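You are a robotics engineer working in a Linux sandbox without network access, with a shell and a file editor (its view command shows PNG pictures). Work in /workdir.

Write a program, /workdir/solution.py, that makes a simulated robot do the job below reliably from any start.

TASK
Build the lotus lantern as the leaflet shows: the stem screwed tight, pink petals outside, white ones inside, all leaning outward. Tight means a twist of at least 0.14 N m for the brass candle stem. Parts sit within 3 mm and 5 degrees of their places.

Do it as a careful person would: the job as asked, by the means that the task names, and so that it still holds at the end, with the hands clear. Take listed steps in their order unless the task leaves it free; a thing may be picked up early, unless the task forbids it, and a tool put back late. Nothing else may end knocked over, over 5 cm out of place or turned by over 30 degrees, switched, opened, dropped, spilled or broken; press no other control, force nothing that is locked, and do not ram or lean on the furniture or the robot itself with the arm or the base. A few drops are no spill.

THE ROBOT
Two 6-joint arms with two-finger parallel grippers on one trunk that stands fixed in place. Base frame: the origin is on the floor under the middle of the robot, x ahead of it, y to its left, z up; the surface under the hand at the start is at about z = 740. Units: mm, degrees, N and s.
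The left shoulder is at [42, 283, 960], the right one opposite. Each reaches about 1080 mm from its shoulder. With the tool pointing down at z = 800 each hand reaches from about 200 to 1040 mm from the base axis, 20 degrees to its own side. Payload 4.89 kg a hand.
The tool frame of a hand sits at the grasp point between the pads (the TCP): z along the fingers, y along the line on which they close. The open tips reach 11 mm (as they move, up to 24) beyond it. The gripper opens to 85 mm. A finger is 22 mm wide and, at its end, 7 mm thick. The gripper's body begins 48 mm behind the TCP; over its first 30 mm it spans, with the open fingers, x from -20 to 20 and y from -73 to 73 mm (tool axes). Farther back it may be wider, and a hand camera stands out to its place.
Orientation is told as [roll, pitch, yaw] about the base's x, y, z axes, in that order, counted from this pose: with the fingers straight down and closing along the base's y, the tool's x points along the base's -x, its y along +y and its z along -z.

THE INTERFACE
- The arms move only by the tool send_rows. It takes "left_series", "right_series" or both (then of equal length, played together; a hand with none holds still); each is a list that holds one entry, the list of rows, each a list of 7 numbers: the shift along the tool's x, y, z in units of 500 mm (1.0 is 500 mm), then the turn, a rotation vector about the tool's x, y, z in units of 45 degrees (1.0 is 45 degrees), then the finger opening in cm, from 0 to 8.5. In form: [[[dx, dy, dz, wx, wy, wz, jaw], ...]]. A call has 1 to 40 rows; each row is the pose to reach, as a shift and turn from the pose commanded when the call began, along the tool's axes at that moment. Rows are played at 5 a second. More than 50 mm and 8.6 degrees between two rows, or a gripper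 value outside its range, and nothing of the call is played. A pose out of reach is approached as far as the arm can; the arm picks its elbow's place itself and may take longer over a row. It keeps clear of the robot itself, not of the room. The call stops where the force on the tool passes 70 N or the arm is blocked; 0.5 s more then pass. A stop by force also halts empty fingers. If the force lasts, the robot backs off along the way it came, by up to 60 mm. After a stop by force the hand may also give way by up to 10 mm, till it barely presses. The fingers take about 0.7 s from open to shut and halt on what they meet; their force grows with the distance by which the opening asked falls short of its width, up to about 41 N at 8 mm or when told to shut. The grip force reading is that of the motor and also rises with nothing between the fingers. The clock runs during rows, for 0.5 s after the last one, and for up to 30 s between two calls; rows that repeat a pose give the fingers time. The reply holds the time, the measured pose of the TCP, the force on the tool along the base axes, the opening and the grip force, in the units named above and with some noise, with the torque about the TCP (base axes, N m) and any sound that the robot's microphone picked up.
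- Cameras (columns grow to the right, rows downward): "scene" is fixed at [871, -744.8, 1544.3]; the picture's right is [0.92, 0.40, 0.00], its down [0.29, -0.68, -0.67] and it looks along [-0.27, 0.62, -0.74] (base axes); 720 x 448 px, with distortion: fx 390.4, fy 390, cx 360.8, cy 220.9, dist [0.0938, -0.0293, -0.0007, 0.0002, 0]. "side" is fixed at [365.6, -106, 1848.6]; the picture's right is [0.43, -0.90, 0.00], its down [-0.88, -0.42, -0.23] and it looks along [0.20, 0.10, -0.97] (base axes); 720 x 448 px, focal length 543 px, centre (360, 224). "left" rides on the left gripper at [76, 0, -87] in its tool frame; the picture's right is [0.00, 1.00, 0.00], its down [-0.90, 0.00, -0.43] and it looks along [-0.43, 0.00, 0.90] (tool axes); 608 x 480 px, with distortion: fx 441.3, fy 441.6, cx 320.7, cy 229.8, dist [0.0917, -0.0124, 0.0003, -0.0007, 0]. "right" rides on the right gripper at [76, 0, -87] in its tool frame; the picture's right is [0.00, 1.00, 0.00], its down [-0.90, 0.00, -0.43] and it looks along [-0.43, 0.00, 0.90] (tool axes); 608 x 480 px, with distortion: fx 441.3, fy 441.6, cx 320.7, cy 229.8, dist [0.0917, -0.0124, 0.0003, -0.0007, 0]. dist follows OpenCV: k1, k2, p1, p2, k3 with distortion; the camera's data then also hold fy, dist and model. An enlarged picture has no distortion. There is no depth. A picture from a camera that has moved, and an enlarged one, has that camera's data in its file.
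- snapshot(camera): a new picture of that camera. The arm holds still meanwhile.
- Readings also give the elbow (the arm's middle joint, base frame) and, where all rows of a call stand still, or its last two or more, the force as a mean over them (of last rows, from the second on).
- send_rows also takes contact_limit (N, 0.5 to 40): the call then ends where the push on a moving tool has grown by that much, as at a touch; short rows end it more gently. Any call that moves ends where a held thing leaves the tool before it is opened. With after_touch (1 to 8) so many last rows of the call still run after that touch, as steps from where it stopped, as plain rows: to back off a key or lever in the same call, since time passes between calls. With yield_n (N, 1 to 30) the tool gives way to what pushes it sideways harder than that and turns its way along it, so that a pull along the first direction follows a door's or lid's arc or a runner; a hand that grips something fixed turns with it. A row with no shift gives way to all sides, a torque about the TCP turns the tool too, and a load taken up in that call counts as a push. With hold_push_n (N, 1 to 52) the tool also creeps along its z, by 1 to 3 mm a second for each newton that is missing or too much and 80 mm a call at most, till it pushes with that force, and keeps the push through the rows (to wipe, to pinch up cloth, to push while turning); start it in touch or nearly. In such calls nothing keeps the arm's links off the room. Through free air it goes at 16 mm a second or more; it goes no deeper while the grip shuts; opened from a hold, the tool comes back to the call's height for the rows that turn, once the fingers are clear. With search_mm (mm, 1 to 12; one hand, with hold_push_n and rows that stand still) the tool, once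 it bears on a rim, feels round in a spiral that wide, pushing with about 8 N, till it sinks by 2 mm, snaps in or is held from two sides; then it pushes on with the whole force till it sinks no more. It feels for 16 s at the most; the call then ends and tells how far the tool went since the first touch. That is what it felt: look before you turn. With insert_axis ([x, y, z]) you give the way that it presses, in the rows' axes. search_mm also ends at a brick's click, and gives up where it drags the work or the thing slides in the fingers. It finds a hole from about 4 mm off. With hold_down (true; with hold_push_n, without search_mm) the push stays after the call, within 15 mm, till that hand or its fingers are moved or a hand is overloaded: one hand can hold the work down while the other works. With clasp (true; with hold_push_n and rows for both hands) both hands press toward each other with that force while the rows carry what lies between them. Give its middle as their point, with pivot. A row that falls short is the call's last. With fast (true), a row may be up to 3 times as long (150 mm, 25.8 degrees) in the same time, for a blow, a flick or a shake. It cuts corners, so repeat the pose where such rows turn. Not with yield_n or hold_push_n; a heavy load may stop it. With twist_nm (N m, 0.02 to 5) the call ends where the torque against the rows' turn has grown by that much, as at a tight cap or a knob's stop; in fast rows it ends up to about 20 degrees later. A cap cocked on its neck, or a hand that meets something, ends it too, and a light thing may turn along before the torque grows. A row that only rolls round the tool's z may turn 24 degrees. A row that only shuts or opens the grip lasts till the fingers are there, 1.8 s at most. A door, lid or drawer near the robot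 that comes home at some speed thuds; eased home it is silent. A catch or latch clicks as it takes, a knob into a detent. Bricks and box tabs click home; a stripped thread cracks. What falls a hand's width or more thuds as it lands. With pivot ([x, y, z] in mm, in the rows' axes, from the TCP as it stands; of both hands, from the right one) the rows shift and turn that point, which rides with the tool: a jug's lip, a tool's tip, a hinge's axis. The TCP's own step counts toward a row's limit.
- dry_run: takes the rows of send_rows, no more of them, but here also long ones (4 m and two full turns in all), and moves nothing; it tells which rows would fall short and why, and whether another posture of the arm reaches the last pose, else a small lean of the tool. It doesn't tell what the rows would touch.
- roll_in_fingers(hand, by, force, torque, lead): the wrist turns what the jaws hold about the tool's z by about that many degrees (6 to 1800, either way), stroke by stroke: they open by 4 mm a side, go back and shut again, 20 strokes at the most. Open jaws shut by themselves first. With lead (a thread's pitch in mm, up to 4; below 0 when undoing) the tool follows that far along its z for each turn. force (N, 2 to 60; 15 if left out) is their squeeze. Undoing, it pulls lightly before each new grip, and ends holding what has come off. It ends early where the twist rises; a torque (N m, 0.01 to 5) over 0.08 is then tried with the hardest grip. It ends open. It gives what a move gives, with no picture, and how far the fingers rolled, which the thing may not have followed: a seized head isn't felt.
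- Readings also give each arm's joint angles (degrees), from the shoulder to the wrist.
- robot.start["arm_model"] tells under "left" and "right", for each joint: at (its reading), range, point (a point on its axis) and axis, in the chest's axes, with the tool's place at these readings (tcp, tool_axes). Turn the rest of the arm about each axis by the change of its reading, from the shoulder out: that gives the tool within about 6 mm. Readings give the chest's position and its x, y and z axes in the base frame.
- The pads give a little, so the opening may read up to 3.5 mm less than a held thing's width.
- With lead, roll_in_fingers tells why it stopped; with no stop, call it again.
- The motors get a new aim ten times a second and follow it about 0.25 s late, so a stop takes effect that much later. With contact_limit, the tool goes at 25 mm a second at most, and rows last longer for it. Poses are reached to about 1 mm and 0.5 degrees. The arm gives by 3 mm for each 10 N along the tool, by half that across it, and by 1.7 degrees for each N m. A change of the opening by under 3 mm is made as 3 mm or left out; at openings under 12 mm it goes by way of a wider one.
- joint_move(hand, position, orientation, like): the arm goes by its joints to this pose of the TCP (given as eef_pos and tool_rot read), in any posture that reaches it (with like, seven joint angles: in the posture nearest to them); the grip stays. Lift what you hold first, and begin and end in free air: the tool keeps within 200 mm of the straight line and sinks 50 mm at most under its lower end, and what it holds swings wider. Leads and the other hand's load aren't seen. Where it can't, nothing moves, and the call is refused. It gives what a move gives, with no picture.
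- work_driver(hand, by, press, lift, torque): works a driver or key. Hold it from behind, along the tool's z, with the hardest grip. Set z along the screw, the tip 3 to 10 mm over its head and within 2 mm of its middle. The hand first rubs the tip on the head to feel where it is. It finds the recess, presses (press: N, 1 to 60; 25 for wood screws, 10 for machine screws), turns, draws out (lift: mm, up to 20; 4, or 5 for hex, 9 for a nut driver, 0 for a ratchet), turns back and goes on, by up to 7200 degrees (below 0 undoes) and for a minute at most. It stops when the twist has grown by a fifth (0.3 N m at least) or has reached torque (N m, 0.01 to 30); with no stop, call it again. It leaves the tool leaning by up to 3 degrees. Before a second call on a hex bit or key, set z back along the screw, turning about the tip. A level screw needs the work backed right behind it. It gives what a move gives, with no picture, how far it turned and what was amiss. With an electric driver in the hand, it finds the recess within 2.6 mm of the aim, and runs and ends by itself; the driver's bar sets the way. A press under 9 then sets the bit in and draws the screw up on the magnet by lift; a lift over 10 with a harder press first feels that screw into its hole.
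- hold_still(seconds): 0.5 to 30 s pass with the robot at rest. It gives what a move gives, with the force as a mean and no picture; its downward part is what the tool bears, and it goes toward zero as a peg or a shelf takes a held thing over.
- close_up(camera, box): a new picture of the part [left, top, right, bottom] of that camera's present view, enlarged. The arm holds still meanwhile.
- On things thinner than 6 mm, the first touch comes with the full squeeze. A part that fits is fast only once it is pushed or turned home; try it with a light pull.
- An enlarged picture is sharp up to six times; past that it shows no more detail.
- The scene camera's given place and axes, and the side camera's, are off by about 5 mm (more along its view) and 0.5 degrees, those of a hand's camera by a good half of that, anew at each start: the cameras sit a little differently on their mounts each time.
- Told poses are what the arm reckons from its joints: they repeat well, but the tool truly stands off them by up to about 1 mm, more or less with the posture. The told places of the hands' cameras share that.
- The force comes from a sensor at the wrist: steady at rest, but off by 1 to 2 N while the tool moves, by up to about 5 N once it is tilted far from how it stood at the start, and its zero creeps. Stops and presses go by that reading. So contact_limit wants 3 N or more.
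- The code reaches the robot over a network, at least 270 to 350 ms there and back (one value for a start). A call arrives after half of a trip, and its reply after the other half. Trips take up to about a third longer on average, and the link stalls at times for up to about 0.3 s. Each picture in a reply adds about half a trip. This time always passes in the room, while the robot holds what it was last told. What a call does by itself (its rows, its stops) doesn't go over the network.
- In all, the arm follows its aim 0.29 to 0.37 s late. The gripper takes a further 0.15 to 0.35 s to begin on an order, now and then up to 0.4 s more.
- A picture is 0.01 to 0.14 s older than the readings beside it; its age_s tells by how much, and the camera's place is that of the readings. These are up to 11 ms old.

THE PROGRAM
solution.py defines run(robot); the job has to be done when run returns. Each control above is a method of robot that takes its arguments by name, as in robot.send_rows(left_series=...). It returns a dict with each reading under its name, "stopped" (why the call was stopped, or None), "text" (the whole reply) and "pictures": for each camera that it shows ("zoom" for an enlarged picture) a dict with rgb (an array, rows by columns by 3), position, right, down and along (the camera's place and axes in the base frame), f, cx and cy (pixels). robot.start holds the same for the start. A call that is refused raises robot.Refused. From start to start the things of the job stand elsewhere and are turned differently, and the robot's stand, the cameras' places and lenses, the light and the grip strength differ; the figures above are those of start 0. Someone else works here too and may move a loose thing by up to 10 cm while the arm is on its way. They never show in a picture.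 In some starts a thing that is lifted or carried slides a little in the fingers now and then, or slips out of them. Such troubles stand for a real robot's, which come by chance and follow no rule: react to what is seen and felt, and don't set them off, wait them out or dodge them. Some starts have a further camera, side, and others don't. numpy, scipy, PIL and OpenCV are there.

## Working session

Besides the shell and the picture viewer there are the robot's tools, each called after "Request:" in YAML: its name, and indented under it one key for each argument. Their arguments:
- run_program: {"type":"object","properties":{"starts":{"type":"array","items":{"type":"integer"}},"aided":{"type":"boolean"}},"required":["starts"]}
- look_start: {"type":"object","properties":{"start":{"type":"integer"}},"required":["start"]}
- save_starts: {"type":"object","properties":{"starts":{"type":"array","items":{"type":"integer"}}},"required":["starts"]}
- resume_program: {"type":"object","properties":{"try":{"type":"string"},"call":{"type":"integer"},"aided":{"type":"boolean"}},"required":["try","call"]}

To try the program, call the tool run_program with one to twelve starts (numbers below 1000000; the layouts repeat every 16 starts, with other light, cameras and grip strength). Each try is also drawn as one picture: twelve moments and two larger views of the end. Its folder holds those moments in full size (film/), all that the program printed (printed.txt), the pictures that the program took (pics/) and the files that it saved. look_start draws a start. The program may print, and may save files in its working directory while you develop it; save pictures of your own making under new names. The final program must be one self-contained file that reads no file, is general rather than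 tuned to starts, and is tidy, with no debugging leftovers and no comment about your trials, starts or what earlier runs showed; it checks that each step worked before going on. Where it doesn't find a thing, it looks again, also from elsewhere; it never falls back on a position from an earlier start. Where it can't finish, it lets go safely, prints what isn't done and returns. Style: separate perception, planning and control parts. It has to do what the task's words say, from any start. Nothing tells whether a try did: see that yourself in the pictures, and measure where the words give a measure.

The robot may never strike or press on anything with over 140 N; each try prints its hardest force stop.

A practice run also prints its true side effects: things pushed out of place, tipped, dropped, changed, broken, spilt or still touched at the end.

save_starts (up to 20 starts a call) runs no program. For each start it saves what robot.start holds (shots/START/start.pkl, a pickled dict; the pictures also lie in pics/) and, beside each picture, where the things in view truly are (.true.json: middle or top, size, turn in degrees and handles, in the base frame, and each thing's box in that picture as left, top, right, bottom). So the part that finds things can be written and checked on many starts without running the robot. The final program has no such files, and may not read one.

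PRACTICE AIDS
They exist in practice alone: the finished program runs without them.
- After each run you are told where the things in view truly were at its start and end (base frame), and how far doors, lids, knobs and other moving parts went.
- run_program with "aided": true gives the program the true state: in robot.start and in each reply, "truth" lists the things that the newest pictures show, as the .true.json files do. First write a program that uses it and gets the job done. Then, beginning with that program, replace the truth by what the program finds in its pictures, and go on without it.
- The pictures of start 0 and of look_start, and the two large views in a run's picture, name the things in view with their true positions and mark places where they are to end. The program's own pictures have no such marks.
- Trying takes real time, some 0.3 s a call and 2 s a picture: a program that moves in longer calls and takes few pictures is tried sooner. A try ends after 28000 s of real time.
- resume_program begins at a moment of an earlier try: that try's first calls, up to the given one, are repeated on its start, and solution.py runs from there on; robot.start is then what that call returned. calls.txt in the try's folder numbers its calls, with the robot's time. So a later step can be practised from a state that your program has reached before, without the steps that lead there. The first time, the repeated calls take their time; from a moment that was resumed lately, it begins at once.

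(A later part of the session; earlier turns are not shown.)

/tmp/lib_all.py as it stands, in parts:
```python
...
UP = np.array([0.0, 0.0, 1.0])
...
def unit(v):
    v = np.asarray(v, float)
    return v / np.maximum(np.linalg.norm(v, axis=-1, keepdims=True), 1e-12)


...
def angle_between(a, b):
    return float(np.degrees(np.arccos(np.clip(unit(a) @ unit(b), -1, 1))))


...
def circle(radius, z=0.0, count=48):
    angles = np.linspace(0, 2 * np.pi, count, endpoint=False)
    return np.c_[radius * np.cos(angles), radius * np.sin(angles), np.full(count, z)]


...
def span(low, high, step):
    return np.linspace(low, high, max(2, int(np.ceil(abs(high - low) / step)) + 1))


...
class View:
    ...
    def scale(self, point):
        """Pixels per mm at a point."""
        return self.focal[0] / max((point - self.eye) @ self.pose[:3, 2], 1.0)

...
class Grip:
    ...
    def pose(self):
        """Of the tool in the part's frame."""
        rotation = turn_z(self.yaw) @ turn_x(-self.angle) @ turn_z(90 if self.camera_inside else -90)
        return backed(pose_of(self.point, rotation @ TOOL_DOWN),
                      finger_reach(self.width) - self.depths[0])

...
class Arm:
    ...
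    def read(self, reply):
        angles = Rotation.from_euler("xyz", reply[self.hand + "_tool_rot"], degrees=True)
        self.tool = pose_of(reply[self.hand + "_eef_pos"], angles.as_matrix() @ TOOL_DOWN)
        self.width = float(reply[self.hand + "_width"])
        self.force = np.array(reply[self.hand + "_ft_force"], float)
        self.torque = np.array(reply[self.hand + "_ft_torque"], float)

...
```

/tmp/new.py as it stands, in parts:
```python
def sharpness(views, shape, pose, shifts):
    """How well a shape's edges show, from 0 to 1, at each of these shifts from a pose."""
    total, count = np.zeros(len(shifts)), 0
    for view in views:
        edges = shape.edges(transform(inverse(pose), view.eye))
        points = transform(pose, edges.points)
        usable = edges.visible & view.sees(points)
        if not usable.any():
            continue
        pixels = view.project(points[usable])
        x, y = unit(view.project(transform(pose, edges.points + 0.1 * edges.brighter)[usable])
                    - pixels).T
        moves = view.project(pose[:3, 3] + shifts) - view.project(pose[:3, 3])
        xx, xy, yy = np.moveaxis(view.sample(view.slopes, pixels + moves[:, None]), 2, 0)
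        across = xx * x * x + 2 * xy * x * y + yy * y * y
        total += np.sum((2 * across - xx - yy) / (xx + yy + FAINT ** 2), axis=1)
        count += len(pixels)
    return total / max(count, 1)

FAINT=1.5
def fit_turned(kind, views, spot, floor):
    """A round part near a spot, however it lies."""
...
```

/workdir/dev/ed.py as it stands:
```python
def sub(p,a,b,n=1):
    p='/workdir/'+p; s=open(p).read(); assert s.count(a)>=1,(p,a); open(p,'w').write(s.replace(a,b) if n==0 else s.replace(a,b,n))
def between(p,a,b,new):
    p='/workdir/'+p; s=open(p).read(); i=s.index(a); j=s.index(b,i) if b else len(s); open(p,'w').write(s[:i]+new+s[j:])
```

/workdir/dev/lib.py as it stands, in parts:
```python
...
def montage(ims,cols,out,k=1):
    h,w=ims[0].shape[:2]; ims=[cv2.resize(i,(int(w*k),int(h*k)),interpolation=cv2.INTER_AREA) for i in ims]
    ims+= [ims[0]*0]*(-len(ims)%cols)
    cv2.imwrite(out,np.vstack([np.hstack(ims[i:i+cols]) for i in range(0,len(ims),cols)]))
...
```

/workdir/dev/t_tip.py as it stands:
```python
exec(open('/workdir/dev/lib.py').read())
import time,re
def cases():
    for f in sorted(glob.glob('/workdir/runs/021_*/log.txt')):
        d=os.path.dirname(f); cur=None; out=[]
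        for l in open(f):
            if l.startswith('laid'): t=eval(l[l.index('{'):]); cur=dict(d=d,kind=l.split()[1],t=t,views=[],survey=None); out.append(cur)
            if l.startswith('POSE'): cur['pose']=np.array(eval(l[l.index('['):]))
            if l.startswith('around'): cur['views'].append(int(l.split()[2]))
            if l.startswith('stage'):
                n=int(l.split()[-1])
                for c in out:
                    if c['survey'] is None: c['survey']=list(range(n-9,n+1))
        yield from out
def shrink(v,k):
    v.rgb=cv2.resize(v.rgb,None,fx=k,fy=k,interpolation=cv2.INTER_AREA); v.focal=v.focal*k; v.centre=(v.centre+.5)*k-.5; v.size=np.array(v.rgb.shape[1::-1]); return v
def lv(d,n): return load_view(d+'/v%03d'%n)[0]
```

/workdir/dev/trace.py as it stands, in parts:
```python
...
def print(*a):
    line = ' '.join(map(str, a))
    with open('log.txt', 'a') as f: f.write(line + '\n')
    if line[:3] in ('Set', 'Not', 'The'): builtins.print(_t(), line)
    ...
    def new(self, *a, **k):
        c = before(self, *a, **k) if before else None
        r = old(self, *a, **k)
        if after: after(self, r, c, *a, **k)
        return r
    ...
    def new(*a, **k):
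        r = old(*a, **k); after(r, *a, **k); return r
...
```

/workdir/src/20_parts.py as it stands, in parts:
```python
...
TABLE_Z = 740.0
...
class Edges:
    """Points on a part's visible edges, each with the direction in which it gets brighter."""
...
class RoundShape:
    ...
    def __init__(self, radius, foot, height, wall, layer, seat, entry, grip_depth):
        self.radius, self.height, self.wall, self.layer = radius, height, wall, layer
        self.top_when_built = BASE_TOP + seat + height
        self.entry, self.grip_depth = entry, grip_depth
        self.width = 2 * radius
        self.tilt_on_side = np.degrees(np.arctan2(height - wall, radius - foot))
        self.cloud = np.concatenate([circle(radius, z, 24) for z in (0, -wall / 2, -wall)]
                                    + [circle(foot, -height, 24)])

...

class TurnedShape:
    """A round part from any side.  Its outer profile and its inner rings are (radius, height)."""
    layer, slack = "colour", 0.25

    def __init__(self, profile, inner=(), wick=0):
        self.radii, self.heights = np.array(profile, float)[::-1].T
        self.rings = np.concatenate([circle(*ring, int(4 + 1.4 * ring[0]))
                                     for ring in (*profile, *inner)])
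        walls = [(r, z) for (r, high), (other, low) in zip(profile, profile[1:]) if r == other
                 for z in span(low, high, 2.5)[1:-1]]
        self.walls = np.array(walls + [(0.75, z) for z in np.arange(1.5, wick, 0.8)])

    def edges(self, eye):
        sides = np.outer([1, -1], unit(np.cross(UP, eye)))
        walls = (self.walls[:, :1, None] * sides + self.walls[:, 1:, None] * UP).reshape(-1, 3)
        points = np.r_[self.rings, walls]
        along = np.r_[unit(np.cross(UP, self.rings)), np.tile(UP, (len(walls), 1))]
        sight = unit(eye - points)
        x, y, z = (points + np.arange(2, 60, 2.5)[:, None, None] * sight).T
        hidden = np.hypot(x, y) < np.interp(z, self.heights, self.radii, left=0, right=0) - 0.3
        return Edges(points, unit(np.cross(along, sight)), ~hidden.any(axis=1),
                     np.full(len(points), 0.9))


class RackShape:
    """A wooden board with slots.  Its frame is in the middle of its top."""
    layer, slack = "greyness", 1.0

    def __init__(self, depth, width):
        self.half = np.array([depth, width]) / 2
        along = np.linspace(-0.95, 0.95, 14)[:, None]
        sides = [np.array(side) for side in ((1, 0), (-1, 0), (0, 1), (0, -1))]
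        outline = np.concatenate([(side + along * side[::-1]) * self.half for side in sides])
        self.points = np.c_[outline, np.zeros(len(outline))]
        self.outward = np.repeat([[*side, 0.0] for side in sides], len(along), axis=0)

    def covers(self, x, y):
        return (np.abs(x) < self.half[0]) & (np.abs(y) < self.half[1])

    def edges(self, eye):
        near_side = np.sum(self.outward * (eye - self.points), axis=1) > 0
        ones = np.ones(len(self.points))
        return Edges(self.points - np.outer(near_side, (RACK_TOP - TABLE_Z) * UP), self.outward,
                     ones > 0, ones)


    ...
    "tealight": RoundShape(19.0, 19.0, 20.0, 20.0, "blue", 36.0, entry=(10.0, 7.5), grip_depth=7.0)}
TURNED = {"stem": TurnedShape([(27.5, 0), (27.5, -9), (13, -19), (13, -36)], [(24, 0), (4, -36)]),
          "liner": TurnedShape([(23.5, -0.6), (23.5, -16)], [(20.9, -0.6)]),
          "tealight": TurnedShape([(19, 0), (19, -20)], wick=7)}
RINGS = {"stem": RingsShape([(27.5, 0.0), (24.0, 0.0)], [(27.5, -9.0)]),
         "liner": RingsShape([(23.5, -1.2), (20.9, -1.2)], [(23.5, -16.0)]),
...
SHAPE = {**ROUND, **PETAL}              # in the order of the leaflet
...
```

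View /tmp/m.png

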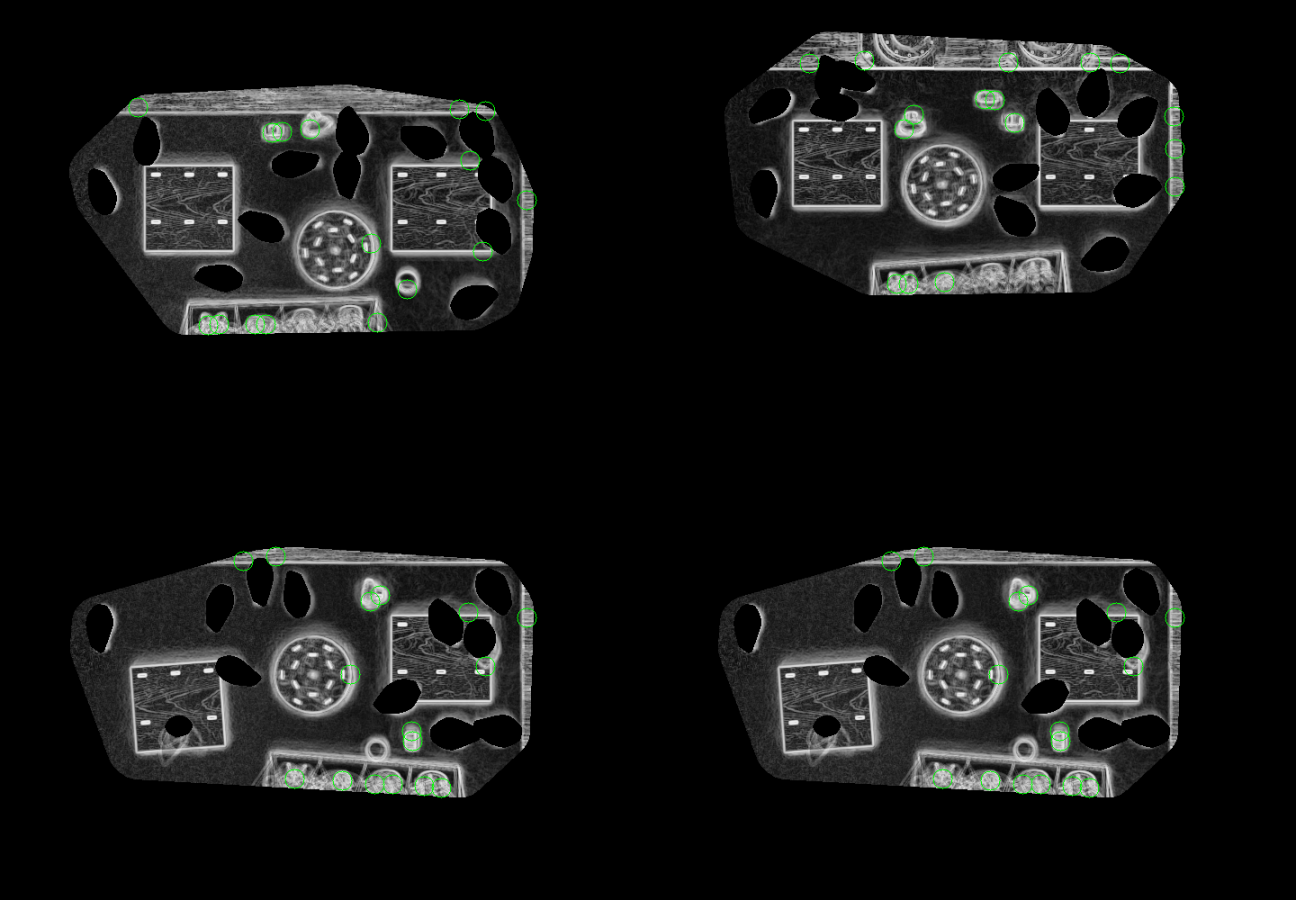

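```bash
cd /workdir; cat > /tmp/a.py <<'E'
exec(open('/workdir/dev/t_tip.py').read())
ims=[]
for d,ns in (('22',(15,16,18,19)),('3',(20,21,22))):
    for n in ns:
        v=lv('/workdir/runs/021_start'+d,n); ims.append(cv2.resize(v.rgb[110:370,174:434,::-1],(390,390),interpolation=cv2.INTER_CUBIC))
montage(ims,4,'/tmp/m.png',1)
E
OMP_NUM_THREADS=1 python3 /tmp/a.py
```

```text
(no output)
```

View /tmp/m.png

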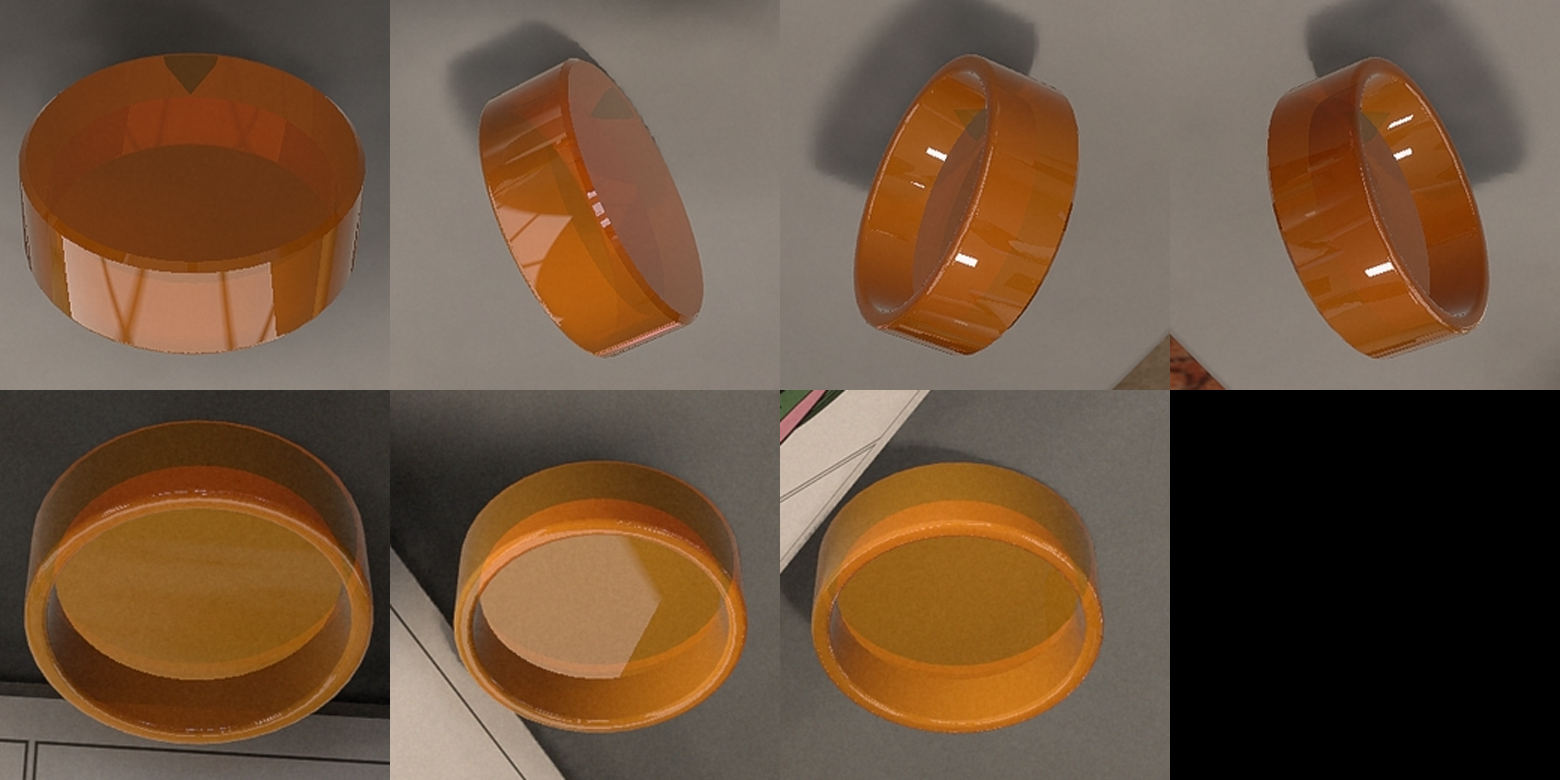

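```bash
cd /workdir; cat > /tmp/e.py <<'E'
exec(open('/workdir/dev/ed.py').read())
sub('src/20_parts.py','np.degrees(np.arctan2(height - wall, radius - foot))','90 - np.degrees(np.arctan2(radius - foot, height - wall))')
between('src/20_parts.py','class TurnedShape:','class RackShape:','''class TurnedShape:
    """A round part from any side: its profile and the corner of its hollow as (radius, height)."""
    layer, slack = "colour", 0.25

    def __init__(self, profile, hollow=(), wick=0):
        self.radii, self.heights = np.array(profile, float)[::-1].T
        self.hollow = hollow or (0, 0)
        rings = profile + [(hollow[0], profile[0][1]), hollow] if hollow else profile
        self.rings = np.concatenate([circle(*ring, int(1.5 * ring[0])) for ring in rings])
        walls = [(r, z) for (r, high), (other, low) in zip(profile, profile[1:]) if r == other
                 for z in span(low, high, 2.5)[1:-1]]
        self.walls = np.array(walls + [(0.75, z) for z in np.arange(0.5, wick, 0.7)])

    def edges(self, eye):
        sides = np.outer([1, -1], unit(np.cross(UP, eye)))
        walls = (self.walls[:, :1, None] * sides + self.walls[:, 1:, None] * UP).reshape(-1, 3)
        points = np.r_[self.rings, walls]
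        along = np.r_[unit(np.cross(UP, self.rings)), np.tile(UP, (len(walls), 1))]
        sight = unit(eye - points)
        x, y, z = (points + np.arange(2, 60, 1.5)[:, None, None] * sight).T
        inside = np.hypot(x, y) < np.interp(z, self.heights, self.radii, left=0, right=0) - 0.3
        inside &= (np.hypot(x, y) > self.hollow[0] + 0.3) | (z < self.hollow[1])
        return Edges(points, unit(np.cross(along, sight)), ~inside.any(axis=1),
                     np.full(len(points), 0.9))


''')
between('src/20_parts.py','TURNED = {','RINGS = {','''TURNED = {"stem": TurnedShape([(27.5, 0), (27.5, -9), (13, -19), (13, -36)], hollow=(24, -6)),
          "liner": TurnedShape([(23.5, -1), (23.5, -15.3)], hollow=(20.7, -10)),
          "tealight": TurnedShape([(19, 0), (19, -20)], wick=6)}
''')
E
python3 /tmp/e.py; cat > /tmp/a.py <<'E'
exec(open('/workdir/dev/t_tip.py').read()); exec(open('/tmp/new.py').read())
def ctr(p): return p.pose[:3,3]-p.pose[:3,2]*SHAPE[p.kind].height/2
def show(r,c):
    a=[angle_between(p.pose[:3,2],c['pose'][:3,2]) for p in r]
    good=[p.support for p,x in zip(r,a) if x<30]; flip=[p.support for p,x in zip(r,a) if x>150]; oth=[p.support for p,x in zip(r,a) if 30<=x<=150]
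    return '%.2f/%.2f/%.2f'%tuple(max(l,default=0) for l in (good,flip,oth))
import itertools
for c in cases():
    if c['kind']=='stem': continue
    C=np.array(c['t']['centre']); 
    print(c['d'][-8:],c['kind'],c['t']['tilt'])
    for res,FAINT in ((1.9,1.5),(1.9,3),(3,1.5),(3,3)):
        vs=[lv(c['d'],n) for n in c['views']]
        vs=[shrink(v,res/v.scale(C)) for v in vs]
        print('  ',res,FAINT,'  '.join(show(fit_turned(c['kind'],[vs[i] for i in sel],C+[5,-4,0],TABLE_Z),c) for sel in ([0,1,2],[0,3,4],[1,3,4],[0,1,3],[0,2,4]) if max(sel)<len(vs)))
E
OMP_NUM_THREADS=1 python3 /tmp/a.py
```

```text
1_start0 tealight 90
   1.9 1.5 0.67/0.51/0.28  0.63/0.63/0.30  0.64/0.63/0.29  0.62/0.57/0.29  0.65/0.55/0.28
   1.9 3 0.57/0.44/0.16  0.53/0.53/0.22  0.54/0.54/0.21  0.53/0.49/0.22  0.55/0.46/0.21
   3 1.5 0.68/0.51/0.21  0.65/0.63/0.22  0.68/0.66/0.25  0.64/0.57/0.24  0.64/0.53/0.25
   3 3 0.56/0.42/0.14  0.54/0.52/0.17  0.58/0.56/0.19  0.53/0.48/0.18  0.53/0.44/0.17
_start22 liner 87
   1.9 1.5 0.81/0.69/0.00  0.78/0.75/0.46  0.75/0.76/0.27  0.78/0.71/0.37  0.79/0.70/0.31
   1.9 3 0.73/0.60/0.00  0.73/0.68/0.37  0.69/0.69/0.20  0.72/0.63/0.32  0.72/0.62/0.27
   3 1.5 0.79/0.61/0.00  0.78/0.70/0.37  0.74/0.73/0.21  0.77/0.64/0.33  0.79/0.63/0.24
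   3 3 0.69/0.51/0.00  0.71/0.63/0.29  0.66/0.65/0.00  0.68/0.54/0.26  0.70/0.55/0.21
_start22 tealight 90
   1.9 1.5 0.64/0.49/0.28  0.64/0.62/0.35  0.61/0.61/0.27  0.60/0.52/0.29  0.64/0.55/0.27
   1.9 3 0.54/0.42/0.22  0.54/0.54/0.27  0.51/0.52/0.21  0.50/0.45/0.23  0.54/0.48/0.19
   3 1.5 0.67/0.52/0.24  0.64/0.63/0.28  0.64/0.62/0.24  0.61/0.53/0.25  0.68/0.58/0.24
   3 3 0.55/0.43/0.17  0.53/0.52/0.21  0.53/0.52/0.18  0.50/0.44/0.16  0.56/0.48/0.12
1_start3 liner 0
   1.9 1.5 0.87/0.94/0.26
   1.9 3 0.79/0.89/0.23
   3 1.5 0.85/0.93/0.24
   3 3 0.76/0.87/0.21
1_start3 tealight 90
   1.9 1.5 0.70/0.63/0.34  0.67/0.56/0.29  0.68/0.69/0.00  0.67/0.68/0.31  0.69/0.51/0.35
   1.9 3 0.66/0.60/0.32  0.58/0.51/0.24  0.59/0.60/0.29  0.60/0.62/0.27  0.64/0.49/0.30
   3 1.5 0.74/0.65/0.31  0.69/0.60/0.28  0.70/0.70/0.00  0.70/0.70/0.25  0.73/0.55/0.28
   3 3 0.68/0.61/0.26  0.59/0.52/0.19  0.59/0.59/0.00  0.62/0.63/0.23  0.67/0.51/0.24
1_start3 tealight 180
   1.9 1.5 0.83/0.64/0.25  0.74/0.57/0.25  0.80/0.63/0.36  0.80/0.61/0.25  0.78/0.60/0.28
   1.9 3 0.72/0.56/0.24  0.65/0.50/0.22  0.69/0.54/0.30  0.69/0.53/0.21  0.68/0.53/0.25
   3 1.5 0.81/0.62/0.23  0.71/0.55/0.19  0.76/0.59/0.28  0.75/0.58/0.19  0.77/0.59/0.25
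   3 3 0.69/0.53/0.21  0.60/0.47/0.18  0.62/0.49/0.22  0.64/0.50/0.16  0.65/0.50/0.21
```

```bash
cd /workdir; python3 - <<'E'
s=open('/tmp/new.py').read()
s=s.replace("    return total / max(count, 1)\n","    return (total - BASE_*count) / (100*len(views))\nBASE_=0.3\n")
open('/tmp/new.py','w').write(s)
s=open('/tmp/a.py').read()
s=s.replace("for res,FAINT in ((1.9,1.5),(1.9,3),(3,1.5),(3,3)):","for res,FAINT,BASE_ in ((1.9,1.5,0.3),(2.4,1.5,0.3),(3,1.5,0.3),(3,1.5,0.4)):").replace("    if c['kind']=='stem': continue\n","").replace("default=0","default=-1")
open('/tmp/a.py','w').write(s)
E
OMP_NUM_THREADS=1 python3 /tmp/a.py
```

```text
1_start0 stem 62
   1.9 1.5 0.58/-1.00/-0.05  0.62/-1.00/0.05  0.60/-1.00/0.03  0.55/-1.00/-0.06  0.66/-1.00/0.04
   2.4 1.5 0.60/-1.00/-0.07  0.63/-1.00/0.01  0.62/-1.00/0.03  0.57/-1.00/-0.12  0.67/-1.00/-0.01
   3 1.5 0.61/-1.00/-0.13  0.63/-1.00/-0.03  0.63/-1.00/-0.04  0.58/-1.00/-0.13  0.67/-1.00/-0.06
   3 1.5 0.50/-1.00/-0.22  0.51/-1.00/-0.14  0.51/-1.00/-0.14  0.47/-1.00/-0.23  0.55/-1.00/-0.17
1_start0 tealight 90
   1.9 1.5 0.21/0.16/-0.01  0.22/0.20/0.00  0.23/0.21/-0.01  0.20/0.18/-0.01  0.22/0.17/-0.01
   2.4 1.5 0.22/0.16/-0.02  0.23/0.21/-0.03  0.25/0.22/-0.02  0.21/0.18/-0.02  0.22/0.17/-0.02
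   3 1.5 0.21/0.15/-0.05  0.23/0.20/-0.05  0.26/0.22/-0.03  0.21/0.18/-0.04  0.21/0.16/-0.03
   3 1.5 0.16/0.08/-0.11  0.17/0.14/-0.11  0.19/0.16/-0.08  0.15/0.11/-0.09  0.15/0.09/-0.09
1_start0 stem 180
   1.9 1.5 0.59/-1.00/-0.09  0.57/-1.00/-0.08  0.57/-1.00/-0.08  0.58/-1.00/-0.06  0.58/-1.00/-0.09
   2.4 1.5 0.60/-1.00/-0.13  0.58/-1.00/-0.09  0.59/-1.00/-0.11  0.59/-1.00/-0.09  0.59/-1.00/-0.14
   3 1.5 0.60/-1.00/-0.16  0.58/-1.00/-0.13  0.59/-1.00/-0.14  0.60/-1.00/-0.13  0.60/-1.00/-0.16
   3 1.5 0.51/-1.00/-0.24  0.49/-1.00/-0.23  0.49/-1.00/-0.24  0.50/-1.00/-0.23  0.50/-1.00/-0.26
_start22 liner 87
   1.9 1.5 0.32/0.41/-1.00  0.44/0.36/0.09  0.41/0.35/-0.02  0.37/0.38/0.04  0.38/0.37/0.00
   2.4 1.5 0.31/0.38/-1.00  0.44/0.33/0.07  0.41/0.34/-0.03  0.36/0.34/0.03  0.37/0.33/-0.01
   3 1.5 0.31/0.33/-1.00  0.44/0.32/0.04  0.40/0.33/-0.06  0.36/0.31/0.02  0.37/0.30/-0.03
   3 1.5 0.25/0.23/-1.00  0.35/0.24/-0.02  0.31/0.25/-0.12  0.28/0.22/-0.05  0.30/0.21/-0.10
_start22 tealight 90
   1.9 1.5 0.19/0.14/-0.01  0.23/0.20/0.03  0.21/0.19/-0.02  0.19/0.15/-0.01  0.21/0.17/-0.02
   2.4 1.5 0.21/0.15/-0.03  0.24/0.21/-0.00  0.23/0.20/-0.03  0.19/0.16/-0.02  0.23/0.18/-0.02
   3 1.5 0.21/0.16/-0.03  0.23/0.20/-0.01  0.23/0.20/-0.04  0.19/0.16/-0.03  0.23/0.19/-0.04
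   3 1.5 0.16/0.08/-0.09  0.16/0.14/-0.06  0.16/0.14/-0.09  0.13/0.09/-0.08  0.17/0.12/-0.09
1_start3 stem 62
   1.9 1.5 0.58/-1.00/0.03  0.59/-1.00/-0.04  0.55/-1.00/-1.00  0.65/-1.00/-1.00  0.52/-1.00/-0.13
   2.4 1.5 0.60/-1.00/-0.02  0.61/-1.00/-0.07  0.56/-1.00/-1.00  0.66/-1.00/-1.00  0.55/-1.00/-0.12
   3 1.5 0.60/-1.00/-0.08  0.62/-1.00/-0.10  0.55/-1.00/-1.00  0.65/-1.00/-1.00  0.57/-1.00/-0.15
   3 1.5 0.49/-1.00/-0.20  0.50/-1.00/-0.20  0.44/-1.00/-1.00  0.52/-1.00/-0.10  0.46/-1.00/-0.25
1_start3 liner 0
   1.9 1.5 0.62/0.40/-0.04
   2.4 1.5 0.62/0.40/-0.06
   3 1.5 0.60/0.39/-0.05
   3 1.5 0.49/0.33/-0.13
1_start3 tealight 90
   1.9 1.5 0.25/0.21/0.02  0.23/0.17/-0.01  0.26/0.24/-1.00  0.25/0.22/0.01  0.22/0.15/0.03
   2.4 1.5 0.27/0.21/0.03  0.24/0.18/-0.01  0.27/0.25/-1.00  0.28/0.23/-0.01  0.24/0.16/0.02
   3 1.5 0.28/0.22/0.00  0.24/0.19/-0.02  0.27/0.25/-1.00  0.27/0.23/-0.03  0.25/0.17/-0.01
   3 1.5 0.21/0.16/-0.06  0.18/0.13/-0.10  0.20/0.18/-1.00  0.20/0.17/-0.09  0.19/0.10/-0.06
1_start3 stem 180
   1.9 1.5 0.60/-1.00/-0.14  0.57/-1.00/-0.06  0.58/-1.00/-0.07  0.59/-1.00/-0.08  0.59/-1.00/-0.12
   2.4 1.5 0.61/-1.00/-0.15  0.59/-1.00/-0.12  0.60/-1.00/-0.11  0.60/-1.00/-0.12  0.60/-1.00/-0.17
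   3 1.5 0.61/-1.00/-0.16  0.59/-1.00/-0.14  0.60/-1.00/-0.14  0.62/-1.00/-0.15  0.61/-1.00/-0.17
   3 1.5 0.52/-1.00/-0.26  0.50/-1.00/-0.23  0.51/-1.00/-0.25  0.52/-1.00/-0.25  0.51/-1.00/-0.27
1_start3 tealight 180
   1.9 1.5 0.30/0.24/-0.03  0.25/0.20/-0.03  0.28/0.24/0.04  0.28/0.23/-0.03  0.27/0.22/-0.01
   2.4 1.5 0.29/0.24/-0.03  0.25/0.19/-0.05  0.27/0.23/0.02  0.26/0.21/-0.04  0.27/0.22/-0.03
   3 1.5 0.29/0.23/-0.04  0.23/0.18/-0.07  0.26/0.21/-0.01  0.25/0.20/-0.06  0.27/0.21/-0.03
   3 1.5 0.23/0.16/-0.10  0.18/0.11/-0.13  0.20/0.14/-0.07  0.20/0.13/-0.12  0.21/0.14/-0.10
```

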